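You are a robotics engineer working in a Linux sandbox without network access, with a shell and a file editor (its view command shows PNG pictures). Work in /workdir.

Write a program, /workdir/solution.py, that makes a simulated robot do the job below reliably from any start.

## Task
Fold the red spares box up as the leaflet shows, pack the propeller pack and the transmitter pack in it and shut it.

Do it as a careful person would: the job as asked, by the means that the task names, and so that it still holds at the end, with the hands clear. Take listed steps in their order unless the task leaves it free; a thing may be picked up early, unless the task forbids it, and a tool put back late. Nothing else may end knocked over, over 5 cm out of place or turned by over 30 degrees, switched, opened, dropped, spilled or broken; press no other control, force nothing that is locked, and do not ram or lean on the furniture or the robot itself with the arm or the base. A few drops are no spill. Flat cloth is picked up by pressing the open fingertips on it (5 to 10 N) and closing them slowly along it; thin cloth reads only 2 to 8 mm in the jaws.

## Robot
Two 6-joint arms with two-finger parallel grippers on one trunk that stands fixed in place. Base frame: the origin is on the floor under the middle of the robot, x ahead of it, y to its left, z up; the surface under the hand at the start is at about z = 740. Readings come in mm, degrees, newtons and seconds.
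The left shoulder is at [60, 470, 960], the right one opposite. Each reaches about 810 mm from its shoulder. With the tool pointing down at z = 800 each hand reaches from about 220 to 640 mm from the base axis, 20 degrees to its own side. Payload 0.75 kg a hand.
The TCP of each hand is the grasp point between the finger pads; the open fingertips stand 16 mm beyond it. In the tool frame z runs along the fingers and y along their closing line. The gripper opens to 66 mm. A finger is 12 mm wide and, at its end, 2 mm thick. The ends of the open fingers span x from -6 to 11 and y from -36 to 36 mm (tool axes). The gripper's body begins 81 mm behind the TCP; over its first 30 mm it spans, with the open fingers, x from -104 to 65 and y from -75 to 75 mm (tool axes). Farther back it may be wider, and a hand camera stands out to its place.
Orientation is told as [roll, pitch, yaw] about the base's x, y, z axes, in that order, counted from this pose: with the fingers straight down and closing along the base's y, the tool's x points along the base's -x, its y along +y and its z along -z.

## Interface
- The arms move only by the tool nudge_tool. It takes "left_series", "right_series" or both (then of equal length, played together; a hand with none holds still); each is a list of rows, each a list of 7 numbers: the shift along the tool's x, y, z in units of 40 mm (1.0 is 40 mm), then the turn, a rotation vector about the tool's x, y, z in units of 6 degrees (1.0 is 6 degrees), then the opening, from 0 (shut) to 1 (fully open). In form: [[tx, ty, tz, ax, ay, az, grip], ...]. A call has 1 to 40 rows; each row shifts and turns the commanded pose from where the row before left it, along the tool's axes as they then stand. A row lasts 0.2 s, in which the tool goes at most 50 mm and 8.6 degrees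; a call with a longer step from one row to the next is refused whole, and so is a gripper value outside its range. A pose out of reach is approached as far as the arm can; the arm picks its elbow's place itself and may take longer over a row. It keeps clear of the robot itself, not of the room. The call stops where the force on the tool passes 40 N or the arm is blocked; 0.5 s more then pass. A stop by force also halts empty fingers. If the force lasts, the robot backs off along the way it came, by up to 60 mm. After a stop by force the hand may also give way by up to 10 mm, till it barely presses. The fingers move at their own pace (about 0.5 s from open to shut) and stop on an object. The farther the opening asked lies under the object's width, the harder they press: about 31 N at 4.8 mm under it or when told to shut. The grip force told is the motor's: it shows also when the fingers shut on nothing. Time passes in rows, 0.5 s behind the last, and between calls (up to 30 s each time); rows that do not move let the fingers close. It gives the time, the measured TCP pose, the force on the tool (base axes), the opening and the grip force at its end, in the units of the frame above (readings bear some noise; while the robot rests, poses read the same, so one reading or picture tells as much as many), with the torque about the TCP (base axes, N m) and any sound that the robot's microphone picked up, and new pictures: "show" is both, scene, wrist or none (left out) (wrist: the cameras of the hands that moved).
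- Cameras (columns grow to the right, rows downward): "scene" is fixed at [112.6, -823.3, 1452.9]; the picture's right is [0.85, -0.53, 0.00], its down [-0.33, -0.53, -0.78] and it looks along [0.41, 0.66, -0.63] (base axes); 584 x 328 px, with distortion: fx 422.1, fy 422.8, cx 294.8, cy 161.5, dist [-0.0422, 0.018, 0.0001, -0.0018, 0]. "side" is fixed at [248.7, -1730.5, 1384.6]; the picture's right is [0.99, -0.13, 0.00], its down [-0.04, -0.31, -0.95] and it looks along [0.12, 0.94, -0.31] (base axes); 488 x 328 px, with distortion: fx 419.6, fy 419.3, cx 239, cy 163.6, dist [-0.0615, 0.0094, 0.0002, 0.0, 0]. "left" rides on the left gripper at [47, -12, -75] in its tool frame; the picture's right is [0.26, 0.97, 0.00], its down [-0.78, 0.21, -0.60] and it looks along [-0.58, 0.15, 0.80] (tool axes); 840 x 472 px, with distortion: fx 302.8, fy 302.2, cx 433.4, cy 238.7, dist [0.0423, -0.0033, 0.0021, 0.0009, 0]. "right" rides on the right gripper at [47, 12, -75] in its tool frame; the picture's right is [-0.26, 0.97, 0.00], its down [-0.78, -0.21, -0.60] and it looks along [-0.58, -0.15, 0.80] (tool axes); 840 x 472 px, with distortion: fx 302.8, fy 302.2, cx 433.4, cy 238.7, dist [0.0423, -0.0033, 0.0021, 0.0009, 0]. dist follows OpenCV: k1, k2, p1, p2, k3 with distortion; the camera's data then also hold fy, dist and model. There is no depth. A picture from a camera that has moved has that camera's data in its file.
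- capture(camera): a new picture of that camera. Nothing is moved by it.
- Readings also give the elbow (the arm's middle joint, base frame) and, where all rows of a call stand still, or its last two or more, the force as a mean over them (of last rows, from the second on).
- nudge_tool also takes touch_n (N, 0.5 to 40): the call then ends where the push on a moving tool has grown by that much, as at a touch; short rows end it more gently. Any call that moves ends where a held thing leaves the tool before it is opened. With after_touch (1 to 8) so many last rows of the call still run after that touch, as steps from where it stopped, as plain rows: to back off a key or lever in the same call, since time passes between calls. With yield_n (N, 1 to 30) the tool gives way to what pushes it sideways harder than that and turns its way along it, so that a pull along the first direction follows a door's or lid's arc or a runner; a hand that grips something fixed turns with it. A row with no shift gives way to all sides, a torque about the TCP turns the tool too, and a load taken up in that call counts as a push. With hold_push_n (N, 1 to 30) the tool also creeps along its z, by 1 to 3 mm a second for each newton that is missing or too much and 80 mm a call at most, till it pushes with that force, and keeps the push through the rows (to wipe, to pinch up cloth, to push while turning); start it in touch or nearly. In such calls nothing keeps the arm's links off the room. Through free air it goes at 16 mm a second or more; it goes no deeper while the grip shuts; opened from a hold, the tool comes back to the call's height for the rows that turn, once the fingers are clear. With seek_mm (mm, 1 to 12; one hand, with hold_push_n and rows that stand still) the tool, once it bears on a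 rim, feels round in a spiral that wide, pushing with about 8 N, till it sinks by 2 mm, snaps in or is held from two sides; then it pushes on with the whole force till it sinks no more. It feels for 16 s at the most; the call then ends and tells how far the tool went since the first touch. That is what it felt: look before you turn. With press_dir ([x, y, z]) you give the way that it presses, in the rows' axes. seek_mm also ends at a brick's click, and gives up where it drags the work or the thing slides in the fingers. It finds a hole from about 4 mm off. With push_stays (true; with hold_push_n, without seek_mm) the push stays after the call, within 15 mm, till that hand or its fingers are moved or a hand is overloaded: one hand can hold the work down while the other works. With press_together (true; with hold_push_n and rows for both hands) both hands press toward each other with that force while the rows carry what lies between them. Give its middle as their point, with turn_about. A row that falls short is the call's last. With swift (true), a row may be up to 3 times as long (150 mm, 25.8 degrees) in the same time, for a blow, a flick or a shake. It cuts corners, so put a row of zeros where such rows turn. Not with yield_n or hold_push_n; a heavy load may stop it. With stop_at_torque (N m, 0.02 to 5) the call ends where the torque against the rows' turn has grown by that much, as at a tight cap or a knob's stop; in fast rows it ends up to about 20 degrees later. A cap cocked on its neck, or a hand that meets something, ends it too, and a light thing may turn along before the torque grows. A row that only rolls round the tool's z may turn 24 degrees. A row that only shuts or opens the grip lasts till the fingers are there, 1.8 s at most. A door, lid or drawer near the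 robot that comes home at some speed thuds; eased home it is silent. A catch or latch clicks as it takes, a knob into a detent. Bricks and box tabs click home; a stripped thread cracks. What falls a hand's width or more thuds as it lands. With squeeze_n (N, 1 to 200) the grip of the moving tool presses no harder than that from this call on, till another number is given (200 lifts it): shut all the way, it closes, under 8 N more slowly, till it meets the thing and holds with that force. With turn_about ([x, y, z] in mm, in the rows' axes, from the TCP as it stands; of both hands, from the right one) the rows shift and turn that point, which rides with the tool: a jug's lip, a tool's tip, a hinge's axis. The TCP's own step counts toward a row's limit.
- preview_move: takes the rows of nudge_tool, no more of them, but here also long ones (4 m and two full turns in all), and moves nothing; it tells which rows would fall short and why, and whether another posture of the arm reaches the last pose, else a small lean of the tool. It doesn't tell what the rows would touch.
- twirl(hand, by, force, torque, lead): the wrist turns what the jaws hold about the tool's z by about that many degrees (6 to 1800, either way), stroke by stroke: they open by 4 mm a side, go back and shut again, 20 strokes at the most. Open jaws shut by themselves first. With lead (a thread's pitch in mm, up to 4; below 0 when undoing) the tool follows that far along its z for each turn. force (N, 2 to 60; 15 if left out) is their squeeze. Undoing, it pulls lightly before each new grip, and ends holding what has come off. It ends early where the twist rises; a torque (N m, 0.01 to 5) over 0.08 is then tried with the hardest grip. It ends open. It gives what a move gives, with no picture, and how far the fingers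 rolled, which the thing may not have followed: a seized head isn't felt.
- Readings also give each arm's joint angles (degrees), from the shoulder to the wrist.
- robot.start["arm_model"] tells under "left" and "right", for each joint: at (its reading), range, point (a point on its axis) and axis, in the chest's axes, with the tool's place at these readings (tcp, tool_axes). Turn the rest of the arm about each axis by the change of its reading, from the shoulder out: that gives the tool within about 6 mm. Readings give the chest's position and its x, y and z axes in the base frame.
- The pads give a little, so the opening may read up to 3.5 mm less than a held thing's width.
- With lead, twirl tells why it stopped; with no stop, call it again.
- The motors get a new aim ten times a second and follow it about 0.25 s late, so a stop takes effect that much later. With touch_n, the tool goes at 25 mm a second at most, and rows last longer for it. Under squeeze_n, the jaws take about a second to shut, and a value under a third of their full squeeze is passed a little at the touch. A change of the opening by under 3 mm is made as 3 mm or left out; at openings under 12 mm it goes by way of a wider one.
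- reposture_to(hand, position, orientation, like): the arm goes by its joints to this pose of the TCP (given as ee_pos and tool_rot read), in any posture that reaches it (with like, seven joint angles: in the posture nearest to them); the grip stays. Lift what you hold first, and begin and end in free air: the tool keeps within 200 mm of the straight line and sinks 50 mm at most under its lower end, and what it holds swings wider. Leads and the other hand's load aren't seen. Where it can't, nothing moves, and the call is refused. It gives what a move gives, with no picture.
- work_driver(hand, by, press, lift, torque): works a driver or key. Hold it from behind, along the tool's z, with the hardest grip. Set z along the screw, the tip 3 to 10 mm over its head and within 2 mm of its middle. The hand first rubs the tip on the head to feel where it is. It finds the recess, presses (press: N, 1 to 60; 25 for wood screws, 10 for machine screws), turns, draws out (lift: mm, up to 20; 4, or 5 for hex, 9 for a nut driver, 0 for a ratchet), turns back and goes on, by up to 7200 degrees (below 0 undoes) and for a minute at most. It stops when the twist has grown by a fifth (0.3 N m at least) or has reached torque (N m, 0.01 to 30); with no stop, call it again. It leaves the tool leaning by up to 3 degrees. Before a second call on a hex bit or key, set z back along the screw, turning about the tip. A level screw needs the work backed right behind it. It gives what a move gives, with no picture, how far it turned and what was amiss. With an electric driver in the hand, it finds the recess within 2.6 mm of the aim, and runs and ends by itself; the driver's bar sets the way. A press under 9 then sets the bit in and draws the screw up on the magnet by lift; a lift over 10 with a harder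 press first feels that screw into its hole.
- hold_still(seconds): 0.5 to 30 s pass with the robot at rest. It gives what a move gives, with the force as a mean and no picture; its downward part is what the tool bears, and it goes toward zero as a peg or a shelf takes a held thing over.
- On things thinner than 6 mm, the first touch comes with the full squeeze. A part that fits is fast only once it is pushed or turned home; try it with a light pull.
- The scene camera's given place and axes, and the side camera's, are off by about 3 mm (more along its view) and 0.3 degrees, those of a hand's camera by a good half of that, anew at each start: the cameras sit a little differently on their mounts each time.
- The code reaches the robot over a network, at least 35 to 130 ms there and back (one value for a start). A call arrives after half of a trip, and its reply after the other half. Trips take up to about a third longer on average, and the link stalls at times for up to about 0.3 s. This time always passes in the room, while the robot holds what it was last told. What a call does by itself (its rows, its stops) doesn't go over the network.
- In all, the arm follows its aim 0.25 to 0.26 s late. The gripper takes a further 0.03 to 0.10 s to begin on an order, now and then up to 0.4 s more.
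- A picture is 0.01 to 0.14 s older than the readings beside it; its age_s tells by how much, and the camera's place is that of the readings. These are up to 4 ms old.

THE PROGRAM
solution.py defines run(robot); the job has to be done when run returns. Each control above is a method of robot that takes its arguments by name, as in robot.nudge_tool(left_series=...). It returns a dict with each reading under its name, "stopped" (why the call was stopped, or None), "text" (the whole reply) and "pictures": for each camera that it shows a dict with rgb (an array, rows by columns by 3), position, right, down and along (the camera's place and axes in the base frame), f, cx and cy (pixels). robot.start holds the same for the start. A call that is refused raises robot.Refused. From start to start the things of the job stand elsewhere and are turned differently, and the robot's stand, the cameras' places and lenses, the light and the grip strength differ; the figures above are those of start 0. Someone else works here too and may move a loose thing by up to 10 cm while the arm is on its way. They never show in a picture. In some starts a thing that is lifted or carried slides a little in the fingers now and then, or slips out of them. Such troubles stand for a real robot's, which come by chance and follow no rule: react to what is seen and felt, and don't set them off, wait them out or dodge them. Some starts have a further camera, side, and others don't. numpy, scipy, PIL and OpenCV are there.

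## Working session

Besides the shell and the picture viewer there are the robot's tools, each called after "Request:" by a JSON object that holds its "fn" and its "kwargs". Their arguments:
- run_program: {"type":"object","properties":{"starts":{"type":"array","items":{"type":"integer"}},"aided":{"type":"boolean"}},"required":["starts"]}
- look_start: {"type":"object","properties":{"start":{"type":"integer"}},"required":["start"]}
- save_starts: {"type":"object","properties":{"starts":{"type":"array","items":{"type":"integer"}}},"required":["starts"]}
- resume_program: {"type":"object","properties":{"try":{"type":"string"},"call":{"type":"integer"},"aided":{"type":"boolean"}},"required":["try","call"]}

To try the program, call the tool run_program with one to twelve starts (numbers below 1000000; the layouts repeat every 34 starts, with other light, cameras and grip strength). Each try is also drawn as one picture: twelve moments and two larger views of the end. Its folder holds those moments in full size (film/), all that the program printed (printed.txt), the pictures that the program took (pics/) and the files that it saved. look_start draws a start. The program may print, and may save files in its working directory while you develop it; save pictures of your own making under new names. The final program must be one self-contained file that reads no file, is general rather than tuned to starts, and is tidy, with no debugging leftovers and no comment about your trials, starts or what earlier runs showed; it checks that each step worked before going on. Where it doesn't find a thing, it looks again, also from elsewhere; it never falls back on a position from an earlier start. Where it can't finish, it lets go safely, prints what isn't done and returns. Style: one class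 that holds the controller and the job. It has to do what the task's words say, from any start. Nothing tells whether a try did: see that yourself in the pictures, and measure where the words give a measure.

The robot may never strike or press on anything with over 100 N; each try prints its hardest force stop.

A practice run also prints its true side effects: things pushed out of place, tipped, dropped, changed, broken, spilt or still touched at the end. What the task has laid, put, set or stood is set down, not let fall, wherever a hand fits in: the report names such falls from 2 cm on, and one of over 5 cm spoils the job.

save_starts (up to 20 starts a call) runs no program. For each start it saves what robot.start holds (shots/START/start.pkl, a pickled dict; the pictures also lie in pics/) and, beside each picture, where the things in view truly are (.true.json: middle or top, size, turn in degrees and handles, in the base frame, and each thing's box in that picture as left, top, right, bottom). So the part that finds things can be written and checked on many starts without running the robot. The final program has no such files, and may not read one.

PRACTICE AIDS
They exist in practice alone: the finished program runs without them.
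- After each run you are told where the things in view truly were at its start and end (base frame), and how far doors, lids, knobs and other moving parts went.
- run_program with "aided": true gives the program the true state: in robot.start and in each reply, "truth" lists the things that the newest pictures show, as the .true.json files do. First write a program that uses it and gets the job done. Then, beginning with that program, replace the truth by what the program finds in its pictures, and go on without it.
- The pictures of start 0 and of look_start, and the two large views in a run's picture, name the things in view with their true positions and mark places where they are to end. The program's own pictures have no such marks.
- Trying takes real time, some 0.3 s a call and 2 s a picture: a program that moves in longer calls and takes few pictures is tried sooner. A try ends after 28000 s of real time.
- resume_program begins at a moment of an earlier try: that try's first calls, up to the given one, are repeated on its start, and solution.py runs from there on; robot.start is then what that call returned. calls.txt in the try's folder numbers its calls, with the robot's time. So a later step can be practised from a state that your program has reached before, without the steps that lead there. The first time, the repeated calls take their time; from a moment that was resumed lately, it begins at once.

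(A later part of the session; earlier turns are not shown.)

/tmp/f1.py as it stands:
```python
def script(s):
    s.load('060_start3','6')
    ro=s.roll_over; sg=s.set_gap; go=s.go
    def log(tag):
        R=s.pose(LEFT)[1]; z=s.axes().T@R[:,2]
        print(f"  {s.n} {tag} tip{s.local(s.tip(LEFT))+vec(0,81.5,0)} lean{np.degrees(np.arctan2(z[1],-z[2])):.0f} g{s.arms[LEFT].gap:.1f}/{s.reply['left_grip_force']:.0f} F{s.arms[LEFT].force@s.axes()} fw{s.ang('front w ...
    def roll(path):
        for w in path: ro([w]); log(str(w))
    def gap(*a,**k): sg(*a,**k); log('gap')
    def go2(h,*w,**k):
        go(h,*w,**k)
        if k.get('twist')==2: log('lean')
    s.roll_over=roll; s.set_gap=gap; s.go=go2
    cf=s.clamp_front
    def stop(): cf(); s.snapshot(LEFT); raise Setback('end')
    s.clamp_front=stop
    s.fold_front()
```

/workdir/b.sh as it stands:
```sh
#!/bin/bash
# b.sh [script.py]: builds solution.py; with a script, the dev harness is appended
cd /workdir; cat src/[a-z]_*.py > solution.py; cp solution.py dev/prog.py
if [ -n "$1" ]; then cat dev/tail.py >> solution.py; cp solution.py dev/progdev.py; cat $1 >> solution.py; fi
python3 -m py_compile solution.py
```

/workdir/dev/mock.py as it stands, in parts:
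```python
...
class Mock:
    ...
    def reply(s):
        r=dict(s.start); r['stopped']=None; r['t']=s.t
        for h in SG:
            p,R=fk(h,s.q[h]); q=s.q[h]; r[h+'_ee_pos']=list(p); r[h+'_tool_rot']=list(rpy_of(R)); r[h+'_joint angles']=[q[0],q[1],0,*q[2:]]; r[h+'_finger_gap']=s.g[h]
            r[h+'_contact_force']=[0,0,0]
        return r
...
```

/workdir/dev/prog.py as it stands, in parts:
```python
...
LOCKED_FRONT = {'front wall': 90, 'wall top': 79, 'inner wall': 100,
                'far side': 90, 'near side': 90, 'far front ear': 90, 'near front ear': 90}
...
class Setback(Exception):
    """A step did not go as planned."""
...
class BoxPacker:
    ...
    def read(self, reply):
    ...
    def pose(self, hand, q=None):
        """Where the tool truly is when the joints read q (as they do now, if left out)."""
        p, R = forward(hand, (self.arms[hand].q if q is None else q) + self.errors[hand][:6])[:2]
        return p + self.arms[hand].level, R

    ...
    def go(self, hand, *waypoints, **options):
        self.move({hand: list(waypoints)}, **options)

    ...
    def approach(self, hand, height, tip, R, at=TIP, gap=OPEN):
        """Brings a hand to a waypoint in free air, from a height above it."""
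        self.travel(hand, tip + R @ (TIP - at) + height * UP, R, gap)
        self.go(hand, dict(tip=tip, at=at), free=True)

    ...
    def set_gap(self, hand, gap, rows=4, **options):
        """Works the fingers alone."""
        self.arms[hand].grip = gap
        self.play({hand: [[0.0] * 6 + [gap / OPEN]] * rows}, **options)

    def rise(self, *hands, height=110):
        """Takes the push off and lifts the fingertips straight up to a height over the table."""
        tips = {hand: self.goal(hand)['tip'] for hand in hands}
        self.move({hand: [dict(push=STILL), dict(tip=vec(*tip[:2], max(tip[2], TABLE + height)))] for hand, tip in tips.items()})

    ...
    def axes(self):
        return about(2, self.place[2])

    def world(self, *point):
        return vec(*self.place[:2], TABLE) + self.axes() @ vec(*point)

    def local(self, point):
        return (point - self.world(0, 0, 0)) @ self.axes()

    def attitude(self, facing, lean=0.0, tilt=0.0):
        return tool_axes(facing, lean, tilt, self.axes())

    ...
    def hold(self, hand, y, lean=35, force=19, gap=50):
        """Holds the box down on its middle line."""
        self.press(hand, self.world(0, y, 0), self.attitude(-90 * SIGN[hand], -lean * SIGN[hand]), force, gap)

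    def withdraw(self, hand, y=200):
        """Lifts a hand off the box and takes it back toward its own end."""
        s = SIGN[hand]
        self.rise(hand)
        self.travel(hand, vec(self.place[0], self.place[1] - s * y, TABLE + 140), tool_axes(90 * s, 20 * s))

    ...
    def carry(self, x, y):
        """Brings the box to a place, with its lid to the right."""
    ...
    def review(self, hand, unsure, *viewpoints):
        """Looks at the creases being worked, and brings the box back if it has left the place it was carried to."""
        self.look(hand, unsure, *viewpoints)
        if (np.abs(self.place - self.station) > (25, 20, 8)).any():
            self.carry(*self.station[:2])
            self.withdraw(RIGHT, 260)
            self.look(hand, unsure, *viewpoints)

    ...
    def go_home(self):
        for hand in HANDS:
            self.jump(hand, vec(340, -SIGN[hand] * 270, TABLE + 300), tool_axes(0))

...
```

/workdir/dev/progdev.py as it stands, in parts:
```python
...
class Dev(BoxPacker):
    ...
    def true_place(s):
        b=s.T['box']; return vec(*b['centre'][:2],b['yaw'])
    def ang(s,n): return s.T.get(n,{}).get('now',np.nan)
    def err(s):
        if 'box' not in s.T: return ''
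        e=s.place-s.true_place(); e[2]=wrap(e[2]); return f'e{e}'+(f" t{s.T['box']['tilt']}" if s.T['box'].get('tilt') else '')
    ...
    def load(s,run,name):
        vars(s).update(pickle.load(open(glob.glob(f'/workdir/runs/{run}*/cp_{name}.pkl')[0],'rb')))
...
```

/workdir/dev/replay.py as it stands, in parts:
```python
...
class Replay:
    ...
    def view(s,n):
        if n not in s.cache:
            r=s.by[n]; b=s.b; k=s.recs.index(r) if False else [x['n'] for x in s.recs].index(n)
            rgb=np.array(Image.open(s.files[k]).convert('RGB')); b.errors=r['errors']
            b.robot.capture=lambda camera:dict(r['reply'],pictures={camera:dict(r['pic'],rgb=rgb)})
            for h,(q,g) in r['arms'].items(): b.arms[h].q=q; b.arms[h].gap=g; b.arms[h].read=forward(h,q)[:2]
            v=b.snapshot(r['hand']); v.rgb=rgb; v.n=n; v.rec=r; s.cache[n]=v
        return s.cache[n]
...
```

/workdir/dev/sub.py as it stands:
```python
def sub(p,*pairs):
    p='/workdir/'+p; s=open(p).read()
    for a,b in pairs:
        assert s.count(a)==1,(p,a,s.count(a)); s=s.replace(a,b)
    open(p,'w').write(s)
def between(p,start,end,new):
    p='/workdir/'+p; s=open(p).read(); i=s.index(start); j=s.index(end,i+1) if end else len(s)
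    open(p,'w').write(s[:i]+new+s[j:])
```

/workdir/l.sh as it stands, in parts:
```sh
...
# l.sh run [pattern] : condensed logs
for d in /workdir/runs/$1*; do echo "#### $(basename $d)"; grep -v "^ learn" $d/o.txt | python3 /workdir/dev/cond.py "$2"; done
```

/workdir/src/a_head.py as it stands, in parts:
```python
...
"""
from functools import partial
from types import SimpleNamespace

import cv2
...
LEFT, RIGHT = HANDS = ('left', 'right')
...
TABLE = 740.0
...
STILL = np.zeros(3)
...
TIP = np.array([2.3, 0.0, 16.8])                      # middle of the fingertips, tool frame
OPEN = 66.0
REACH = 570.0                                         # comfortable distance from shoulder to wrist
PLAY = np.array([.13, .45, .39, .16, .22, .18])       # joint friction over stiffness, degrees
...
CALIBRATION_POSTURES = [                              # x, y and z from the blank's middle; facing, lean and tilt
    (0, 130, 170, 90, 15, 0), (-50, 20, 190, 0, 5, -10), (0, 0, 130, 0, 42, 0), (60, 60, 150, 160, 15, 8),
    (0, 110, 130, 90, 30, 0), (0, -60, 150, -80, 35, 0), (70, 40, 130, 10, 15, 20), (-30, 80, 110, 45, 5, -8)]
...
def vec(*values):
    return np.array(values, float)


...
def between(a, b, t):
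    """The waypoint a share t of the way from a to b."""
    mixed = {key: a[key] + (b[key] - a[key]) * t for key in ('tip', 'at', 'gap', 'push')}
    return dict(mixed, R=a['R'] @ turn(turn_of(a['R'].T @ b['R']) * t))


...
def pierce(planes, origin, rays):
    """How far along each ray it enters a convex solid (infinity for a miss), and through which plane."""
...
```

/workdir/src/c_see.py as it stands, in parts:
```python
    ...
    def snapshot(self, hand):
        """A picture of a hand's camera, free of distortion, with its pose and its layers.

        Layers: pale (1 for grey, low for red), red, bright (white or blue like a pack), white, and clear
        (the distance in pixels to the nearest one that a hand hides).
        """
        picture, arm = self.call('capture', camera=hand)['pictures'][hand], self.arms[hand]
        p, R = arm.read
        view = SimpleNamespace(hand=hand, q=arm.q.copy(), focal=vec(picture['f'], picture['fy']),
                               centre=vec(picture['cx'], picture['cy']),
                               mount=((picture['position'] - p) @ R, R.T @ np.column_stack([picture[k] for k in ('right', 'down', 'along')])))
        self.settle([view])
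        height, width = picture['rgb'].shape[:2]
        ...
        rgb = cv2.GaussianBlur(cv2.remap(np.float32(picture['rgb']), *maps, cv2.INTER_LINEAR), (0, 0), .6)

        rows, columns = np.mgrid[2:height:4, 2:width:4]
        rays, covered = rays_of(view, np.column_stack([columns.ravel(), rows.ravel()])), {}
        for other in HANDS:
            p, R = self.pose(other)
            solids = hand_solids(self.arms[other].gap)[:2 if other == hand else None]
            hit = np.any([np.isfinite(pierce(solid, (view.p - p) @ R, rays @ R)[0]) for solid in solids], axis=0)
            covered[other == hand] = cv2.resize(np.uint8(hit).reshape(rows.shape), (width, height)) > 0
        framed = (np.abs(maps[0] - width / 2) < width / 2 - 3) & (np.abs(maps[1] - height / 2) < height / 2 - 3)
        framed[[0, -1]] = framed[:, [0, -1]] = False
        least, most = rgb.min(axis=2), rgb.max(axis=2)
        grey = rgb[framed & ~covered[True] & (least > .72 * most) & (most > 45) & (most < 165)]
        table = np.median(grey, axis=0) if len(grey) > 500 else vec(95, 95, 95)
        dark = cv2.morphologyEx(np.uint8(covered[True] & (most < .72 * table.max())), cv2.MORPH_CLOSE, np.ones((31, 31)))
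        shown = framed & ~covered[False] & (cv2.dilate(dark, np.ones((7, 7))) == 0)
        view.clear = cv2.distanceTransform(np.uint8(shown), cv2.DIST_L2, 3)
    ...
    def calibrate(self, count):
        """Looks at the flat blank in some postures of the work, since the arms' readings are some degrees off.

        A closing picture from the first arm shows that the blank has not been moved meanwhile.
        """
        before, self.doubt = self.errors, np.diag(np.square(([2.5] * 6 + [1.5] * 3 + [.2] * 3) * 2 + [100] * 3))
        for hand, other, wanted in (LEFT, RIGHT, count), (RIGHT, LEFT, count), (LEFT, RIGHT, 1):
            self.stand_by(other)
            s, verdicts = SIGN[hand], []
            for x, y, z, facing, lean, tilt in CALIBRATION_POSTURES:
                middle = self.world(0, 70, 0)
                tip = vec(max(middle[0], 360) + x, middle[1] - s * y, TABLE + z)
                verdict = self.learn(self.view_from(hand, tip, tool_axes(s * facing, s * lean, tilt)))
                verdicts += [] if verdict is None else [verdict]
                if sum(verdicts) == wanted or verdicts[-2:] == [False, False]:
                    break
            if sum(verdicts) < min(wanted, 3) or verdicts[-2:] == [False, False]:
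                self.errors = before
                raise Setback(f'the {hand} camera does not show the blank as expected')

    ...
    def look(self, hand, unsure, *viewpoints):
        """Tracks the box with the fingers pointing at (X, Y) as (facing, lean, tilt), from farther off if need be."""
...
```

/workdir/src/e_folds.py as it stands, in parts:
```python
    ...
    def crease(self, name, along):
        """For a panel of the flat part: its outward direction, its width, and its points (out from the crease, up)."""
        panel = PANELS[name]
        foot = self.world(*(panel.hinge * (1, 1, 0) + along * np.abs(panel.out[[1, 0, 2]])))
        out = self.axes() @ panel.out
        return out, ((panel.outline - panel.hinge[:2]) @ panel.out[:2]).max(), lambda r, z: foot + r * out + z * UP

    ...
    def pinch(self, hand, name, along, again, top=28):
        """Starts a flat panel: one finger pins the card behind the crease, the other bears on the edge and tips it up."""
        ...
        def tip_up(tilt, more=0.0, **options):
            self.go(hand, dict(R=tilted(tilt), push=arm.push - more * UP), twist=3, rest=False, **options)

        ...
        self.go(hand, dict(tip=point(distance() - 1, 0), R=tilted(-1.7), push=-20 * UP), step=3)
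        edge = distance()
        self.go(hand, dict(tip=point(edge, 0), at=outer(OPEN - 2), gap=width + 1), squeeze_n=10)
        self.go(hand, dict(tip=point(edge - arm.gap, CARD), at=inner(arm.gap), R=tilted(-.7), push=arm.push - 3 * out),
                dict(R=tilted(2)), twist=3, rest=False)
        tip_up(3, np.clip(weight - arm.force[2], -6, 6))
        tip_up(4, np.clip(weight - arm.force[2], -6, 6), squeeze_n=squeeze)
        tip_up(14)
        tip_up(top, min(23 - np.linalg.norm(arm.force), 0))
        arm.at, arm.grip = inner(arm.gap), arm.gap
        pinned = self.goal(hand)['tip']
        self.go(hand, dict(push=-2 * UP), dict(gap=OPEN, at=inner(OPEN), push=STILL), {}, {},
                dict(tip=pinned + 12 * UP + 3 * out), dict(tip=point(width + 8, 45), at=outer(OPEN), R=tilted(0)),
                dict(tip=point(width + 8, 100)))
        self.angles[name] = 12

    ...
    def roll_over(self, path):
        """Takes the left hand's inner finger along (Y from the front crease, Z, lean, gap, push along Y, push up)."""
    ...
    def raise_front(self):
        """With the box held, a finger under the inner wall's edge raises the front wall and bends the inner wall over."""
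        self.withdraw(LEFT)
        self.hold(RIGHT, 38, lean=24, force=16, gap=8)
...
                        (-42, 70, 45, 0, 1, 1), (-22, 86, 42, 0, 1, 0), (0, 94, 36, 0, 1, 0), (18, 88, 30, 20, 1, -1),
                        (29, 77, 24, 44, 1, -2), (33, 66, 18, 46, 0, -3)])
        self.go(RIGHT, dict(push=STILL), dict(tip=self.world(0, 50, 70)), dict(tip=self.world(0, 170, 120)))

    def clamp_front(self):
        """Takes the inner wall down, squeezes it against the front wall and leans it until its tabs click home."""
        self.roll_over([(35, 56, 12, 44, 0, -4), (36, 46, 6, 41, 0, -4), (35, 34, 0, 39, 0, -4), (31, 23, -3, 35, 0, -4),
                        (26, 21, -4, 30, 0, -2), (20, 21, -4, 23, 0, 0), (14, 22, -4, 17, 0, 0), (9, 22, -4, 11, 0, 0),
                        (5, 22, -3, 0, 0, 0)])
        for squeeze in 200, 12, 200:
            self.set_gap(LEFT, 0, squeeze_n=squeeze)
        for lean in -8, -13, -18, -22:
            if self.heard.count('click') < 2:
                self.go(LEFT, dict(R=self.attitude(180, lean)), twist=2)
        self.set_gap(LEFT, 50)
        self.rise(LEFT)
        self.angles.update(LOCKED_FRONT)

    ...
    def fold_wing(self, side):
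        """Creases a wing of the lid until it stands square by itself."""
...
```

View /workdir/view/a.png

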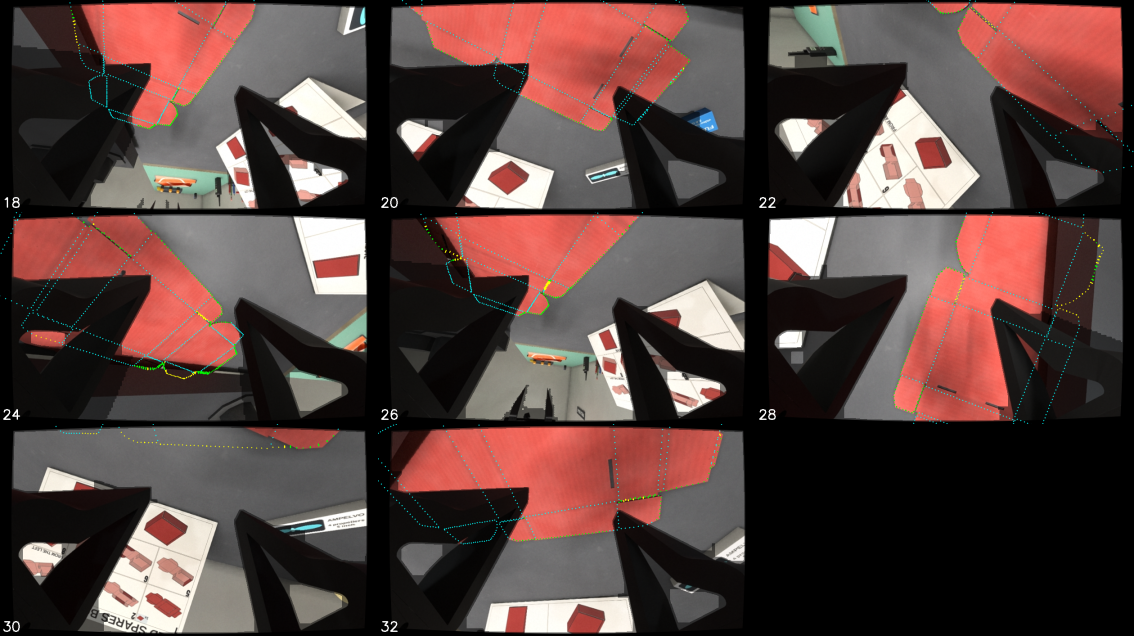

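```bash
cd /workdir && cat > /tmp/e4.py <<'E'
import sys; sys.path.insert(0,'/workdir/dev')
from sub import sub, between
sub('src/c_see.py',
("""            covered[other == hand] = cv2.resize(""","""            if other != hand:
                hit |= np.isfinite(pierce(STAND, view.p, rays)[0])
            covered[other == hand] = cv2.resize("""),
("(the distance in pixels to the nearest one that a hand hides)","(the distance in pixels to the nearest one that the robot hides)"),
("""            for x, y, z, facing, lean, tilt in CALIBRATION_POSTURES:
                middle = self.world(0, 70, 0)
                tip = vec(max(middle[0], 360) + x, middle[1] - s * y, TABLE + z)
""","""            for lift, (x, y, z, facing, lean, tilt) in product((0, 70), CALIBRATION_POSTURES):
                middle = self.world(0, 70, 0)
                tip = vec(max(middle[0] + x, 310), middle[1] - s * y, TABLE + z + lift)
"""))
sub('src/a_head.py',("from functools import partial\n","from functools import partial\nfrom itertools import product\n"),
("OPEN = 66.0\n","STAND = np.array([(1, 0, 0, -190), (0, 0, 1, -835.0)])  # planes that bound the robot's stand\nOPEN = 66.0\n"))
sub('src/e_folds.py',
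("""        tip_up(top, min(23 - np.linalg.norm(arm.force), 0))
""","""        for tilt in np.linspace(14, top, 3)[1:]:
            tip_up(tilt, np.clip(22 - np.linalg.norm(arm.force), -10, 0))
"""))
between('src/e_folds.py','        self.roll_over([(-106','        self.go(RIGHT, dict(push=STILL), dict(tip=self.world(0, 50, 70))','''        self.roll_over([(-106, 3, 42, 0, 0, 0), (-98, 17, 43, 0, 0, 0), (-80, 34, 45, 0, 1, 1), (-61, 50, 45, 0, 1, 1),
                        (-42, 68, 43, 15, 1, 1), (-22, 74, 40, 35, 2, 0), (-5, 74, 36, 42, 3, 0), (8, 71, 32, 44, 7, -4),
                        (15, 67, 28, 44, 7, -6), (19, 60, 24, 44, 4, -8), (21, 53, 21, 44, 0, -9), (20, 45, 18, 44, -2, -9)])
''')
between('src/e_folds.py','        self.roll_over([(35, 56','        for squeeze in 200, 12','''        self.roll_over([(26, 40, 12, 42, -2, -6), (30, 32, 4, 38, -2, -5), (29, 23, -3, 34, -2, -3), (25, 21, -4, 29, -1, -2),
                        (20, 21, -4, 23, 0, 0), (14, 22, -4, 17, 0, 0), (9, 22, -4, 11, 0, 0), (5, 22, -3, 0, 0, 0)])
''')
E
python3 /tmp/e4.py; cat > /tmp/f0.py <<'E'
def spy(s,split=True):
    ro=s.roll_over; sg=s.set_gap; go=s.go
    def log(tag):
        R=s.pose(LEFT)[1]; z=s.axes().T@R[:,2]
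        print(f"  {s.n} {tag} tip{np.round(s.local(s.tip(LEFT))+vec(0,81.5,0))[1:]} l{np.degrees(np.arctan2(z[1],-z[2])):.0f} g{s.arms[LEFT].gap:.1f}/{s.reply['left_grip_force']:.0f} F{np.round(s.arms[LEFT].force@s.axes())[1:]} fw{s.ang('front wall'):.0f} wt{s.ang('wall top'):.0f} iw{s.ang('inner wall'):.0f}",s.err())
    def roll(path):
        if not split: ro(path); log('roll')
        elif len(path)>9:
            ro(path[:5]); log('5')
            for w in path[5:]: ro([w]); log(str(w[:2]))
        else:
            for part in path[:1],path[1:2],path[2:]: ro(part); log(str(part[-1][:2]))
    def gap(*a,**k): sg(*a,**k); log('gap')
    def go2(h,*w,**k):
        go(h,*w,**k)
        if k.get('twist')==2: log('lean')
    s.roll_over=roll; s.set_gap=gap; s.go=go2
FRONT={'front wall': (-3, 100), 'wall top': (-3, 100), 'inner wall': (-3, 115)}
def restart(s,run,cp):
    s.load(run,cp); s.read(s.robot.start); s.go_home(); s.snapshot(LEFT); s.place=s.true_place(); s.station=s.place
E
cat /tmp/f0.py > /tmp/f1.py; cat >> /tmp/f1.py <<'E'
def script(s):
    restart(s,'060_start3','6'); s.angles['inner wall']=12; spy(s); s.withdraw(RIGHT)
    s.look(LEFT,FRONT,(0, -130, 90, 12, 0), (30, -110, 180, 15, -20))
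    s.raise_front(); s.clamp_front(); s.look(LEFT,FRONT,(0, -70, 90, 12, 0), (30, -50, 180, -9, -20))
E
./b.sh /tmp/f1.py
```

```text
(no output)
```

Request:
{"fn": "resume_program", "kwargs": {"try": "runs/060_start3", "call": 427, "aided": true}}

```text
start 3: the program ran to its end; ended at 1026 s after 39 calls; force stops 0; side effects: none; picture: runs/062_start3/film.png
truly, at the start (base frame, mm): red spares box middle [403.0, -62.0, 741.0], turned 159.0 degrees; propeller pack middle [376.0, 247.0, 749.0], turned -141.0 degrees; red spares box inside top [402.0, -64.0, 743.0], turned 159.0 degrees; transmitter pack middle [662.0, 207.0, 749.0], turned -172.0 degrees; red spares box back wall middle [364.0, -162.0, 741.0], turned to -0.0 degrees (shut 90.0, open 0.0); red spares box right back ear middle [259.0, -121.0, 741.0], turned to 0.0 degrees (shut 90.0, open 0.0); red spares box right side middle [298.0, -21.0, 741.0], turned to 0.0 degrees (shut 90.0, open 0.0); red spares box lid middle [327.0, -257.0, 741.0], turned to 0.0 degrees (shut 90.0, open 0.0); red spares box right lid wing middle [231.0, -223.0, 741.0], turned to 0.0 degrees (shut 90.0, open 0.0); red spares box front wall middle [442.0, 38.0, 741.0], turned to -0.0 degrees (shut 90.0, open 0.0); red spares box left back ear middle [468.0, -202.0, 741.0], turned to 0.0 degrees (shut 90.0, open 0.0); red spares box left side middle [507.0, -103.0, 741.0], turned to 0.0 degrees (shut 90.0, open 0.0); red spares box right front ear middle [337.0, 79.0, 741.0], turned to -0.0 degrees (shut 90.0, open 0.0); red spares box wall top middle [452.0, 65.0, 741.0], turned to -0.0 degrees (shut 90.0, open 0.0); red spares box left lid wing middle [420.0, -297.0, 741.0], turned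 to 0.0 degrees (shut 90.0, open 0.0); red spares box inner wall middle [463.0, 91.0, 741.0], turned to -0.0 degrees (shut 90.0, open 0.0)
truly, at the end (base frame, mm): red spares box middle [339.0, -72.0, 742.0], turned -177.0 degrees; propeller pack middle [379.0, 288.0, 749.0], turned 179.0 degrees; red spares box inside top [339.0, -74.0, 743.0], turned -177.0 degrees; transmitter pack middle [519.0, 288.0, 749.0], turned 180.0 degrees; red spares box lid middle [351.0, -281.0, 741.0], turned to 0.1 degrees (shut 90.0, open 0.0); red spares box back wall middle [345.0, -179.0, 742.0], turned to -0.1 degrees (shut 90.0, open 0.0); red spares box left back ear middle [402.0, -153.0, 767.0], turned to 78.5 degrees (shut 90.0, open 0.0); red spares box right back ear middle [285.0, -156.0, 767.0], turned to 85.1 degrees (shut 90.0, open 0.0); red spares box right side middle [252.0, -77.0, 767.0], turned to 89.3 degrees (shut 90.0, open 0.0); red spares box right front ear middle [277.0, 3.0, 767.0], turned to 89.6 degrees (shut 90.0, open 0.0); red spares box right lid wing middle [250.0, -290.0, 742.0], turned to 0.3 degrees (shut 90.0, open 0.0); red spares box wall top middle [335.0, 6.0, 793.0], turned to 79.5 degrees (shut 90.0, open 0.0); red spares box left lid wing middle [453.0, -279.0, 742.0], turned to 0.1 degrees (shut 90.0, open 0.0); red spares box inner wall middle [335.0, 2.0, 769.0], turned to 99.6 degrees (shut 90.0, open 0.0); red spares box lid flap middle [357.0, -379.0, 742.0], turned to 0.1 degrees (shut 90.0, open 0.0); red spares box front wall middle [334.0, 9.0, 767.0], turned to 89.5 degrees (shut 90.0, open 0.0)
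truly, parts that move: red spares box back wall turns from 90 (shut) to 0 (open) degrees: -0 at the start, -0.1 to 2.9 on the way, -0.1 at the end; red spares box right back ear turns from 90 (shut) to 0 (open) degrees: 0 at the start, 0 to 86 on the way, 85.1 at the end; red spares box right side turns from 90 (shut) to 0 (open) degrees: 0 at the start, 0 to 89.9 on the way, 89.3 at the end; red spares box lid turns from 90 (shut) to 0 (open) degrees: 0 at the start, -0.1 to 0.1 on the way, 0.1 at the end; red spares box right lid wing turns from 90 (shut) to 0 (open) degrees: 0 at the start, 0 to 0.3 on the way, 0.3 at the end; red spares box front wall turns from 90 (shut) to 0 (open) degrees: -0 at the start, -0.2 to 90.5 on the way, 89.5 at the end; red spares box left back ear turns from 90 (shut) to 0 (open) degrees: 0 at the start, 0 to 84.9 on the way, 78.5 at the end; red spares box left side turns from 90 (shut) to 0 (open) degrees: 0 at the start, 0 to 90.7 on the way, 89.9 at the end
```

```bash
cd /workdir && cut -c1-160 runs/062*/o.txt
```

```text
   jump 393 left ['run', 'script', 'restart', 'go_home']
   jump 394 right ['run', 'script', 'restart', 'go_home']
 see 402 l  220/250 [ 341.7  -66.  -176. ] e[7.7 1.  1. ] fw=3/-0 wt=-2/1 iw=10/12 fbe=85/78
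  410 5 tip[-42.  68.] l43 g14.4/0 F[-3. -5.] fw39 wt12 iw42 e[6.7 2.  1. ]
  411 (-22, 74) tip[-22.  75.] l40 g35.2/0 F[-8.  3.] fw62 wt8 iw32 e[6.7 2.  1. ]
  412 (-5, 74) tip[-3. 76.] l36 g42.4/0 F[-8.  4.] fw78 wt7 iw30 e[6.7 2.  1. ]
  413 (8, 71) tip[11. 73.] l32 g42.8/0 F[-8.  4.] fw90 wt6 iw30 e[6.7 2.  1. ]
  414 (15, 67) tip[17. 68.] l29 g42.4/0 F[-11.   7.] fw90 wt14 iw42 e[6.7 2.  1. ]
  415 (19, 60) tip[22. 61.] l25 g43.2/2 F[-7.  9.] fw90 wt33 iw46 e[6.7 2.  1. ]
  416 (21, 53) tip[19. 50.] l20 g43.6/2 F[-5.  9.] fw85 wt69 iw46 e[6.7 2.  1. ]
  417 (20, 45) tip[19. 42.] l18 g44.0/3 F[-2.  8.] fw87 wt86 iw47 e[6.7 2.  1. ]
  419 (26, 40) tip[22. 33.] l11 g43.2/1 F[-6.  4.] fw88 wt96 iw44 e[6.7 1.  1. ]
  420 (30, 32) tip[27. 26.] l3 g37.6/1 F[-9.  4.] fw88 wt95 iw40 e[ 7.7 -6.   1. ]
  421 (5, 22) tip[ 8. 25.] l-2 g13.6/23 F[11. -1.] fw90 wt73 iw98 e[3.7 3.  1. ] t1
  422 gap tip[ 8. 25.] l-2 g12.0/19 F[11. -2.] fw90 wt70 iw103 e[3.7 3.  1. ] t1
  423 gap tip[ 8. 25.] l-2 g12.0/10 F[ 7. -2.] fw90 wt70 iw104 e[3.7 4.  1. ] t1
  424 gap tip[ 7. 26.] l-2 g8.4/27 F[ 7. -2.] fw90 wt69 iw111 e[3.7 5.  1. ] t1
  425 lean tip[ 7. 25.] l-7 g9.2/27 F[7. 2.] fw90 wt76 iw104 e[ 3.7  5.  -0. ] t1
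   ! 426 heard click, click
  426 lean tip[ 8. 30.] l-12 g10.0/27 F[-12.   3.] fw90 wt80 iw101 e[2.7 6.  1. ] t3
  427 gap tip[ 8. 30.] l-12 g50.0/0 F[-12.  -0.] fw90 wt80 iw100 e[2.7 6.  1. ]
 see 432 l  178/184 [ 345.5  -71.6 -176.1] e[6.5 0.4 0.9] fw=89/90 wt=81/80 iw=99/100 fbe=85/78
```

```bash
cd /workdir && cat > /tmp/e5.py <<'E'
import sys; sys.path.insert(0,'/workdir/dev')
from sub import sub, between
between('src/e_folds.py','    def raise_front(','    def fold_wing(','''    def raise_front(self, creased):
        """With the box held, raises the front wall and bends the wall's top over by bearing close to its crease.

        At first a finger goes under the inner wall's edge; once that is `creased`, the fingers straddle the walls.
        """
        self.withdraw(LEFT)
        self.hold(RIGHT, 38, lean=24, force=16, gap=8)
        if creased:
            self.approach(LEFT, 60, self.world(0, -175, 50), self.attitude(180, 45), gap=34)
            self.roll_over([(-50, 52, 45, 34, 0, 0), (-12, 58, 45, 32, 1, 0), (5, 60, 45, 32, 2, 0), (20, 56, 42, 31, 2, -2),
                            (18, 48, 30, 25, 0, -7), (15, 41, 18, 21, -2, -9)])
        else:
            self.approach(LEFT, 60, self.world(0, -199, 4), self.attitude(180, 42), gap=0)
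            self.roll_over([(-106, 3, 42, 0, 0, 0), (-98, 17, 43, 0, 0, 0), (-80, 34, 45, 0, 1, 1), (-61, 50, 45, 0, 1, 1),
                            (-42, 66, 43, 15, 1, 1), (-22, 72, 40, 35, 2, 0), (-6, 71, 36, 42, 3, 0),
                            (6, 68, 32, 44, 7, -4), (12, 65, 28, 44, 7, -6), (16, 59, 24, 44, 4, -8),
                            (19, 53, 21, 44, 0, -9), (19, 45, 18, 44, -2, -9)])
        self.go(RIGHT, dict(push=STILL), dict(tip=self.world(0, 50, 70)), dict(tip=self.world(0, 170, 120)))

    def clamp_front(self, creased):
        """Takes the inner wall down, squeezes it against the front wall and leans it until its tabs click home."""
        wide = [(25, 39, 12, 40, 0, -5), (27, 31, 4, 35, 0, -4), (25, 23, -3, 30, 0, -3), (20, 21, -4, 23, 0, -1)]
        self.roll_over(wide * (not creased) + [(14, 22, -4, 17, 0, 0), (9, 22, -4, 11, 0, 0), (5, 22, -3, 0, 0, 0)])
        for squeeze in 200, 12, 200:
            self.set_gap(LEFT, 0, squeeze_n=squeeze)
        for lean in -8, -13, -18, -22, -26:
            if self.heard.count('click') < 2:
                self.go(LEFT, dict(R=self.attitude(180, lean)), twist=2)
        self.set_gap(LEFT, 50)
        self.rise(LEFT)
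        self.angles.update(LOCKED_FRONT)

    def fold_front(self):
        """Folds the front wall up, and the wall's top and the inner wall over the ears, until both tabs have clicked."""
        unsure = {'front wall': (-3, 100), 'wall top': (-3, 100), 'inner wall': (-3, 115)}
        self.carry(335, -62)
        self.withdraw(RIGHT)
        for attempt in range(7):
            y = -130 if self.angles['front wall'] < 45 else -70
            self.review(LEFT, unsure, (0, y, 90, 12, 0), (30, y + 20, 180, 15 - (y + 130) * .4, -20))
            wall, over = self.angles['front wall'], self.angles['wall top'] + self.angles['inner wall']
            if wall > 75 and over > 150 and self.heard.count('click') >= 2:
                self.angles.update(LOCKED_FRONT)
                return
            if wall + over < 7:
                self.pinch(LEFT, 'inner wall', 0, attempt > 0, top=34)
            else:
                self.raise_front(over > 70)
                self.clamp_front(over > 70)
        raise Setback('the front wall does not lock')

''')
E
python3 /tmp/e5.py; sed -i 's/elif len(path)>9:/elif len(path)==6:\n            for w in path: ro([w]); log(str(w[:2]))\n        elif len(path)>9:/; s/for part in path\[:1\],path\[1:2\],path\[2:\]: ro(part); log(str(part\[-1\]\[:2\]))/ro(path); log("down")/' /tmp/f0.py
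cat /tmp/f0.py > /tmp/f1.py; cat >> /tmp/f1.py <<'E'
def script(s):
    restart(s,'060_start3','6'); s.angles['inner wall']=12; spy(s); s.withdraw(RIGHT)
    s.look(LEFT,FRONT,(0, -130, 90, 12, 0), (30, -110, 180, 15, -20))
    s.raise_front(False); s.heard='click click'; s.clamp_front(False); s.heard=s.heard[11:]
    s.fold_front()
E
./b.sh /tmp/f1.py
```

```text
(no output)
```

Request:
{"fn": "resume_program", "kwargs": {"try": "runs/060_start3", "call": 427, "aided": true}}

```text
start 3: the program ran to its end; ended at 1312 s after 174 calls; force stops 0; side effects: none; picture: runs/063_start3/film.png
truly, at the start (base frame, mm): red spares box middle [403.0, -62.0, 741.0], turned 159.0 degrees; propeller pack middle [376.0, 247.0, 749.0], turned -141.0 degrees; red spares box inside top [402.0, -64.0, 743.0], turned 159.0 degrees; transmitter pack middle [662.0, 207.0, 749.0], turned -172.0 degrees; red spares box back wall middle [364.0, -162.0, 741.0], turned to -0.0 degrees (shut 90.0, open 0.0); red spares box right back ear middle [259.0, -121.0, 741.0], turned to 0.0 degrees (shut 90.0, open 0.0); red spares box right side middle [298.0, -21.0, 741.0], turned to 0.0 degrees (shut 90.0, open 0.0); red spares box lid middle [327.0, -257.0, 741.0], turned to 0.0 degrees (shut 90.0, open 0.0); red spares box right lid wing middle [231.0, -223.0, 741.0], turned to 0.0 degrees (shut 90.0, open 0.0); red spares box front wall middle [442.0, 38.0, 741.0], turned to -0.0 degrees (shut 90.0, open 0.0); red spares box left back ear middle [468.0, -202.0, 741.0], turned to 0.0 degrees (shut 90.0, open 0.0); red spares box left side middle [507.0, -103.0, 741.0], turned to 0.0 degrees (shut 90.0, open 0.0); red spares box right front ear middle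 [337.0, 79.0, 741.0], turned to -0.0 degrees (shut 90.0, open 0.0); red spares box wall top middle [452.0, 65.0, 741.0], turned to -0.0 degrees (shut 90.0, open 0.0); red spares box left lid wing middle [420.0, -297.0, 741.0], turned to 0.0 degrees (shut 90.0, open 0.0); red spares box inner wall middle [463.0, 91.0, 741.0], turned to -0.0 degrees (shut 90.0, open 0.0)
truly, at the end (base frame, mm): red spares box middle [318.0, -147.0, 741.0], turned 175.0 degrees; propeller pack middle [379.0, 288.0, 749.0], turned 179.0 degrees; red spares box inside top [317.0, -148.0, 743.0], turned 175.0 degrees; transmitter pack middle [519.0, 288.0, 749.0], turned 180.0 degrees; red spares box left back ear middle [369.0, -235.0, 767.0], turned to 78.5 degrees (shut 90.0, open 0.0); red spares box left side middle [404.0, -154.0, 767.0], turned to 90.2 degrees (shut 90.0, open 0.0); red spares box left lid wing middle [401.0, -367.0, 742.0], turned to 0.4 degrees (shut 90.0, open 0.0); red spares box right back ear middle [252.0, -222.0, 768.0], turned to 85.0 degrees (shut 90.0, open 0.0); red spares box back wall middle [309.0, -253.0, 741.0], turned to -0.0 degrees (shut 90.0, open 0.0); red spares box lid middle [300.0, -355.0, 741.0], turned to 0.0 degrees (shut 90.0, open 0.0); red spares box inner wall middle [327.0, -30.0, 788.0], turned to 47.4 degrees (shut 90.0, open 0.0); red spares box wall top middle [328.0, -17.0, 764.0], turned to 53.1 degrees (shut 90.0, open 0.0); red spares box right side middle [231.0, -139.0, 767.0], turned to 88.8 degrees (shut 90.0, open 0.0); red spares box left front ear middle [381.0, -72.0, 767.0], turned to 87.5 degrees (shut 90.0, open 0.0); red spares box lid flap middle [292.0, -452.0, 742.0], turned to 0.2 degrees (shut 90.0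, open 0.0); red spares box right lid wing middle [199.0, -350.0, 742.0], turned to 0.4 degrees (shut 90.0, open 0.0)
truly, parts that move: red spares box back wall turns from 90 (shut) to 0 (open) degrees: -0 at the start, -2.5 to 2.4 on the way, -0 at the end; red spares box right back ear turns from 90 (shut) to 0 (open) degrees: 0 at the start, 0 to 85.2 on the way, 85 at the end; red spares box right side turns from 90 (shut) to 0 (open) degrees: 0 at the start, 0 to 92 on the way, 88.8 at the end; red spares box lid turns from 90 (shut) to 0 (open) degrees: 0 at the start, -1.8 to 2.4 on the way, 0 at the end; red spares box right lid wing turns from 90 (shut) to 0 (open) degrees: 0 at the start, 0 to 0.4 on the way, 0.4 at the end; red spares box front wall turns from 90 (shut) to 0 (open) degrees: -0 at the start, -0.1 to 90.6 on the way, 22.1 at the end; red spares box left back ear turns from 90 (shut) to 0 (open) degrees: 0 at the start, 0 to 78.5 on the way, 78.5 at the end; red spares box left side turns from 90 (shut) to 0 (open) degrees: 0 at the start, 0 to 92 on the way, 90.2 at the end
```

```bash
cd /workdir && cut -c1-160 runs/063*/o.txt | head -60
```

```text
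   jump 393 left ['run', 'script', 'restart', 'go_home']
   jump 394 right ['run', 'script', 'restart', 'go_home']
 see 402 l  216/250 [ 341.7  -66.  -176. ] e[7.7 1.  1. ] fw=3/-0 wt=-2/1 iw=9/12 fbe=85/78
  410 5 tip[-43.  66.] l43 g14.4/0 F[-5. -4.] fw37 wt13 iw44 e[6.7 2.  1. ]
  411 (-22, 72) tip[-21.  73.] l40 g35.2/0 F[-8.  3.] fw63 wt8 iw32 e[6.7 2.  1. ]
  412 (-6, 71) tip[-4. 73.] l36 g42.4/0 F[-7.  4.] fw78 wt6 iw30 e[6.7 2.  1. ]
  413 (6, 68) tip[10. 70.] l33 g42.8/0 F[-7.  4.] fw90 wt6 iw29 e[6.7 2.  1. ]
  414 (12, 65) tip[15. 67.] l29 g42.4/0 F[-11.   8.] fw91 wt14 iw41 e[6.7 2.  1. ]
  415 (16, 59) tip[19. 62.] l25 g43.2/1 F[-7.  9.] fw90 wt31 iw44 e[6.7 2.  1. ]
  416 (19, 53) tip[17. 50.] l21 g43.6/2 F[-3.  9.] fw86 wt74 iw44 e[6.7 2.  1. ]
  417 (19, 45) tip[18. 43.] l18 g43.6/2 F[-4. 11.] fw88 wt89 iw45 e[6.7 2.  1. ]
  419 down tip[ 8. 25.] l-3 g18.0/27 F[12. -1.] fw89 wt93 iw68 e[4.7 2.  1. ]
  420 gap tip[ 8. 26.] l-3 g18.0/26 F[11. -0.] fw89 wt92 iw70 e[4.7 2.  1. ]
  421 gap tip[ 8. 25.] l-2 g18.0/11 F[11. -2.] fw89 wt91 iw71 e[4.7 2.  1. ]
  422 gap tip[ 8. 26.] l-2 g16.8/27 F[ 7. -1.] fw90 wt85 iw79 e[4.7 2.  1. ]
  423 gap tip[ 8. 26.] l-2 g49.6/0 F[ 8. -1.] fw86 wt78 iw59 e[ 4.7 -0.   1. ]
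 see 428 r  64/104 [ 340.   -45.7 -175.8] e[ 4.  17.3  1.2] fw=90/50 wt=79/53 iw=100/41 fbe=85/78
 see 435 r  60/100 [ 335.   -58.5 -175.6] e[ 3.  18.5  1.4] fw=90/49 wt=79/53 iw=100/40 fbe=85/78
 see 441 l  147/239 [ 336.3  -60.9 -176.2] e[ 4.3 16.1  0.8] fw=73/49 wt=94/53 iw=100/40 fbe=85/78
  449 (-50, 52) tip[-50.  51.] l45 g35.6/0 F[-5.  3.] fw49 wt53 iw40 e[ 4.3 15.1  0.8]
  450 (-12, 58) tip[-12.  58.] l45 g32.8/0 F[-6.  3.] fw49 wt53 iw40 e[ 4.3 15.1  0.8]
  451 (5, 60) tip[ 6. 62.] l45 g32.8/0 F[-6.  3.] fw54 wt53 iw40 e[ 4.3 15.1  0.8]
  452 (20, 56) tip[19. 55.] l42 g32.8/0 F[-7.  4.] fw64 wt65 iw45 e[ 4.3 15.1  0.8]
  453 (18, 48) tip[18. 51.] l30 g27.6/8 F[-12.  16.] fw62 wt66 iw51 e[ 4.3 15.1  0.8]
  454 (15, 41) tip[17. 51.] l19 g26.4/14 F[-6. 20.] fw65 wt49 iw70 e[ 4.3 16.1  0.8]
  456 down tip[15. 51.] l-0 g22.4/24 F[ 5. 16.] fw74 wt34 iw88 e[ 1.3 20.1  0.8]
  457 gap tip[15. 51.] l-0 g22.0/23 F[ 4. 16.] fw74 wt36 iw86 e[ 1.3 20.1  0.8]
  458 gap tip[15. 51.] l-0 g22.8/12 F[ 5. 14.] fw72 wt49 iw72 e[ 1.3 20.1  0.8]
  459 gap tip[15. 53.] l0 g0.0/19 F[-7. 11.] fw68 wt70 iw46 e[ 0.3 24.1  0.8]
  460 lean tip[14. 52.] l-6 g0.0/19 F[-7. 21.] fw67 wt83 iw30 e[ 0.3 24.1  0.8]
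  461 lean tip[14. 51.] l-11 g0.0/19 F[ 1. 22.] fw67 wt83 iw30 e[ 0.3 24.1  0.8]
  462 lean tip[13. 51.] l-16 g0.0/20 F[ 3. 21.] fw67 wt83 iw30 e[ 0.3 24.1  0.8]
  463 lean tip[11. 51.] l-20 g0.0/19 F[-12.  17.] fw67 wt83 iw30 e[ 0.3 24.1  0.8] t2
   ! 464 left hand out of reach row 1 (row 1: joint 2 at its end (1 is at the shoulder); short by 8.0 mm and 2.0 degrees)
  464 lean tip[ 9. 51.] l-20 g0.0/19 F[ 8. 22.] fw67 wt83 iw30 e[ 0.3 24.1  0.8] t4
  465 gap tip[10. 59.] l-20 g46.8/0 F[-2. 28.] fw67 wt86 iw25 e[-3.7 43.1  0.8]
   jump 467 left ['review', 'look', 'view_from', 'travel']
 see 471 l  120/188 [ 340.1  -78.7 -176.2] e[ 3.1 33.3  0.8] fw=93/50 wt=87/53 iw=99/42 fbe=85/78
 see 475 r  50/88 [ 339.5  -82.3 -175.8] e[ 2.5 29.7  1.2] wt=87/53 iw=99/42 fbe=85/78
 see 482 r FAILED 46/87 [ 335.   -58.5 -175.8] e[-2.  31.5  1.2] fw=93/49 wt=87/53 iw=99/42 fbe=85/78
 see 484 r  51/89 [ 339.5  -59.7 -175.8] e[ 2.5 30.3  1.2] fw=93/49 wt=87/53 iw=99/42 fbe=85/78
 see 490 l  118/214 [ 340.6  -70.1 -176.2] e[ 3.6 19.9  0.8] fw=78/49 wt=84/53 iw=105/42 fbe=85/78
  498 (-50, 52) tip[-51.  51.] l45 g34.0/0 F[-6.  4.] fw49 wt53 iw42 e[ 3.6 19.9  0.8]
  499 (-12, 58) tip[-12.  58.] l45 g31.2/0 F[-6.  2.] fw49 wt53 iw42 e[ 3.6 19.9  0.8]
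  500 (5, 60) tip[ 7. 60.] l45 g31.2/0 F[-5.  3.] fw49 wt53 iw42 e[ 4.6 20.9  0.8]
  501 (20, 56) tip[19. 54.] l42 g31.2/0 F[-7.  4.] fw58 wt62 iw52 e[ 4.6 20.9  0.8]
  502 (18, 48) tip[17. 51.] l30 g27.6/8 F[-10.  15.] fw57 wt64 iw55 e[ 4.6 20.9  0.8]
  503 (15, 41) tip[16. 51.] l18 g25.6/13 F[-10.  19.] fw59 wt47 iw73 e[ 4.6 20.9  0.8]
  505 down tip[14. 49.] l-0 g0.0/20 F[ 8. 14.] fw52 wt71 iw48 e[ 0.6 27.9  0.8] t6
  506 gap tip[14. 49.] l-0 g0.0/20 F[ 5. 12.] fw52 wt71 iw48 e[ 0.6 27.9  0.8] t6
  507 gap tip[13. 49.] l-0 g0.0/20 F[ 5. 12.] fw52 wt71 iw48 e[-0.4 27.9  0.8] t6
  508 gap tip[13. 49.] l-0 g0.0/21 F[ 4. 11.] fw52 wt71 iw48 e[-0.4 28.9  0.8] t6
  509 lean tip[13. 48.] l-6 g0.0/20 F[ 3. 20.] fw51 wt71 iw49 e[-0.4 28.9  0.8] t6
  510 lean tip[10. 47.] l-11 g0.0/20 F[ 6. 18.] fw51 wt71 iw48 e[-0.4 28.9  0.8] t10
  511 lean tip[ 9. 47.] l-16 g0.0/20 F[-15.  14.] fw51 wt72 iw48 e[-1.4 28.9  0.8] t10
  512 lean tip[-4. 31.] l-21 g0.0/20 F[-13.   2.] fw12 wt66 iw58 e[ 4.6 37.9 -0.2]
  513 lean tip[-15.  34.] l-25 g0.0/21 F[-15.   2.] fw16 wt66 iw59 e[11.6 24.9 -0.2]
  514 gap tip[-15.  31.] l-25 g49.6/0 F[6. 2.] fw0 wt74 iw66 e[ 9.6 49.9 -0.2]
 see 519 l  126/201 [ 323.4  -58.9 -183.4] e[ 8.4 41.1  0.6] fw=93/26 wt=90/51 iw=99/46 fbe=85/78
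  527 (-50, 52) tip[-50.  52.] l45 g34.0/0 F[-4.  4.] fw26 wt51 iw46 e[ 7.4 40.1  0.6]
```

```bash
cd /workdir && python3 - <<'E'
import re,glob,collections
import numpy as np
D=collections.defaultdict(list)
for f in glob.glob('runs/055*/o.txt')+glob.glob('runs/060*/o.txt'):
    k=0
    for l in open(f):
        if l.startswith('=='): k+=1
        m=re.match(r' see (\d+) (\w) (FAILED)? ?(\d+)/(\d+)',l)
        if m and not(k==7 and '060' in f): D[k,m[2]].append((int(m[4])/int(m[5]),int(m[4])))
for k in sorted(D):
    a=np.array(D[k]); print(k,len(a),np.round(np.percentile(a[:,0],[0,10,50]),2),int(a[:,1].min()))
E
grep -h "^ see" runs/055_start7/o.txt | tail -14 | cut -c1-130
```

```text
(2, 'r') 63 [0.81 0.84 0.93] 114
(3, 'r') 71 [0.84 0.88 0.93] 133
(4, 'r') 107 [0.83 0.91 0.96] 143
(5, 'r') 62 [0.91 0.96 0.98] 159
(6, 'l') 29 [0.96 0.96 0.98] 315
(6, 'r') 25 [0.92 0.95 0.98] 162
(7, 'l') 14 [0.95 0.96 0.96] 287
(7, 'r') 6 [0.99 0.99 0.99] 156
(8, 'r') 39 [0.94 0.95 0.98] 122
(9, 'r') 78 [0.94 0.96 0.97] 116
(10, 'r') 19 [0.98 0.98 0.98] 120
(11, 'l') 6 [0.8  0.86 0.94] 234
(12, 'l') 2 [0.83 0.84 0.88] 241
(13, 'l') 2 [0.8  0.81 0.86] 231
(14, 'l') 4 [0.79 0.83 0.96] 233
 see 630 r  406/425 [392.  52. 541.] e[ 0.  1. -0.] wt=84/79 iw=105/100 nw=95/95
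 see 634 r  128/131 [392.5  52.1 540.9] e[ 0.5  1.1 -0.1] wt=84/79 iw=105/100 flap=0/0
 see 638 r  306/313 [392.   52.3 540.9] e[-0.   1.3 -0.1] wt=84/79 iw=105/100 flap=4/0
 see 651 r  312/318 [392.6  56.1 540.8] e[ 0.6  0.1 -0.2] wt=84/79 iw=105/100 flap=5/1
 see 664 r  309/316 [393.2  58.4 540.5] e[0.2 0.4 0.5] wt=84/79 iw=105/100 flap=5/1
 see 678 r  309/314 [393.2  63.7 540.2] e[0.2 0.7 0.2] wt=84/79 iw=105/100 flap=22/19
 see 693 r  314/321 [393.4  63.9 540.3] e[0.4 0.9 0.3] wt=84/79 iw=105/100 flap=49/48
 see 699 l  281/293 [393.6  63.1 540.4] e[0.6 0.1 0.4] wt=84/79 iw=105/100 bw=-2/-0 lid=2/0
 see 716 l  274/300 [395.8  62.6 540.8] e[-0.2 -0.4 -0.2] wt=84/79 iw=105/100 bw=23/22 lid=-2/-1 nw=95/90
 see 731 l  234/293 [397.6  63.2 541.1] e[0.6 0.2 0.1] iw=105/99 bw=41/41 lid=-1/-0 nw=95/90
 see 737 l  241/292 [397.8  63.2 541. ] e[0.8 0.2 0. ] iw=105/99 bw=41/41 lid=-2/-0 nw=95/90
 see 761 l  231/289 [397.6  63.2 540.9] e[ 0.6  0.2 -0.1] iw=105/99 bw=42/41 lid=-3/-0 nw=95/90
 see 785 l  233/294 [397.6  63.1 541. ] e[ 0.6  0.1 -0. ] iw=105/99 bw=41/41 lid=-1/-0 nw=95/90
 see 814 l  267/271 [396.2  64.9 541.5] e[ 0.2 -1.1  0.5] iw=105/99 bw=87/88 lid=100/93 nbe=83/90 nw=95/90 fbe=85/90
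```

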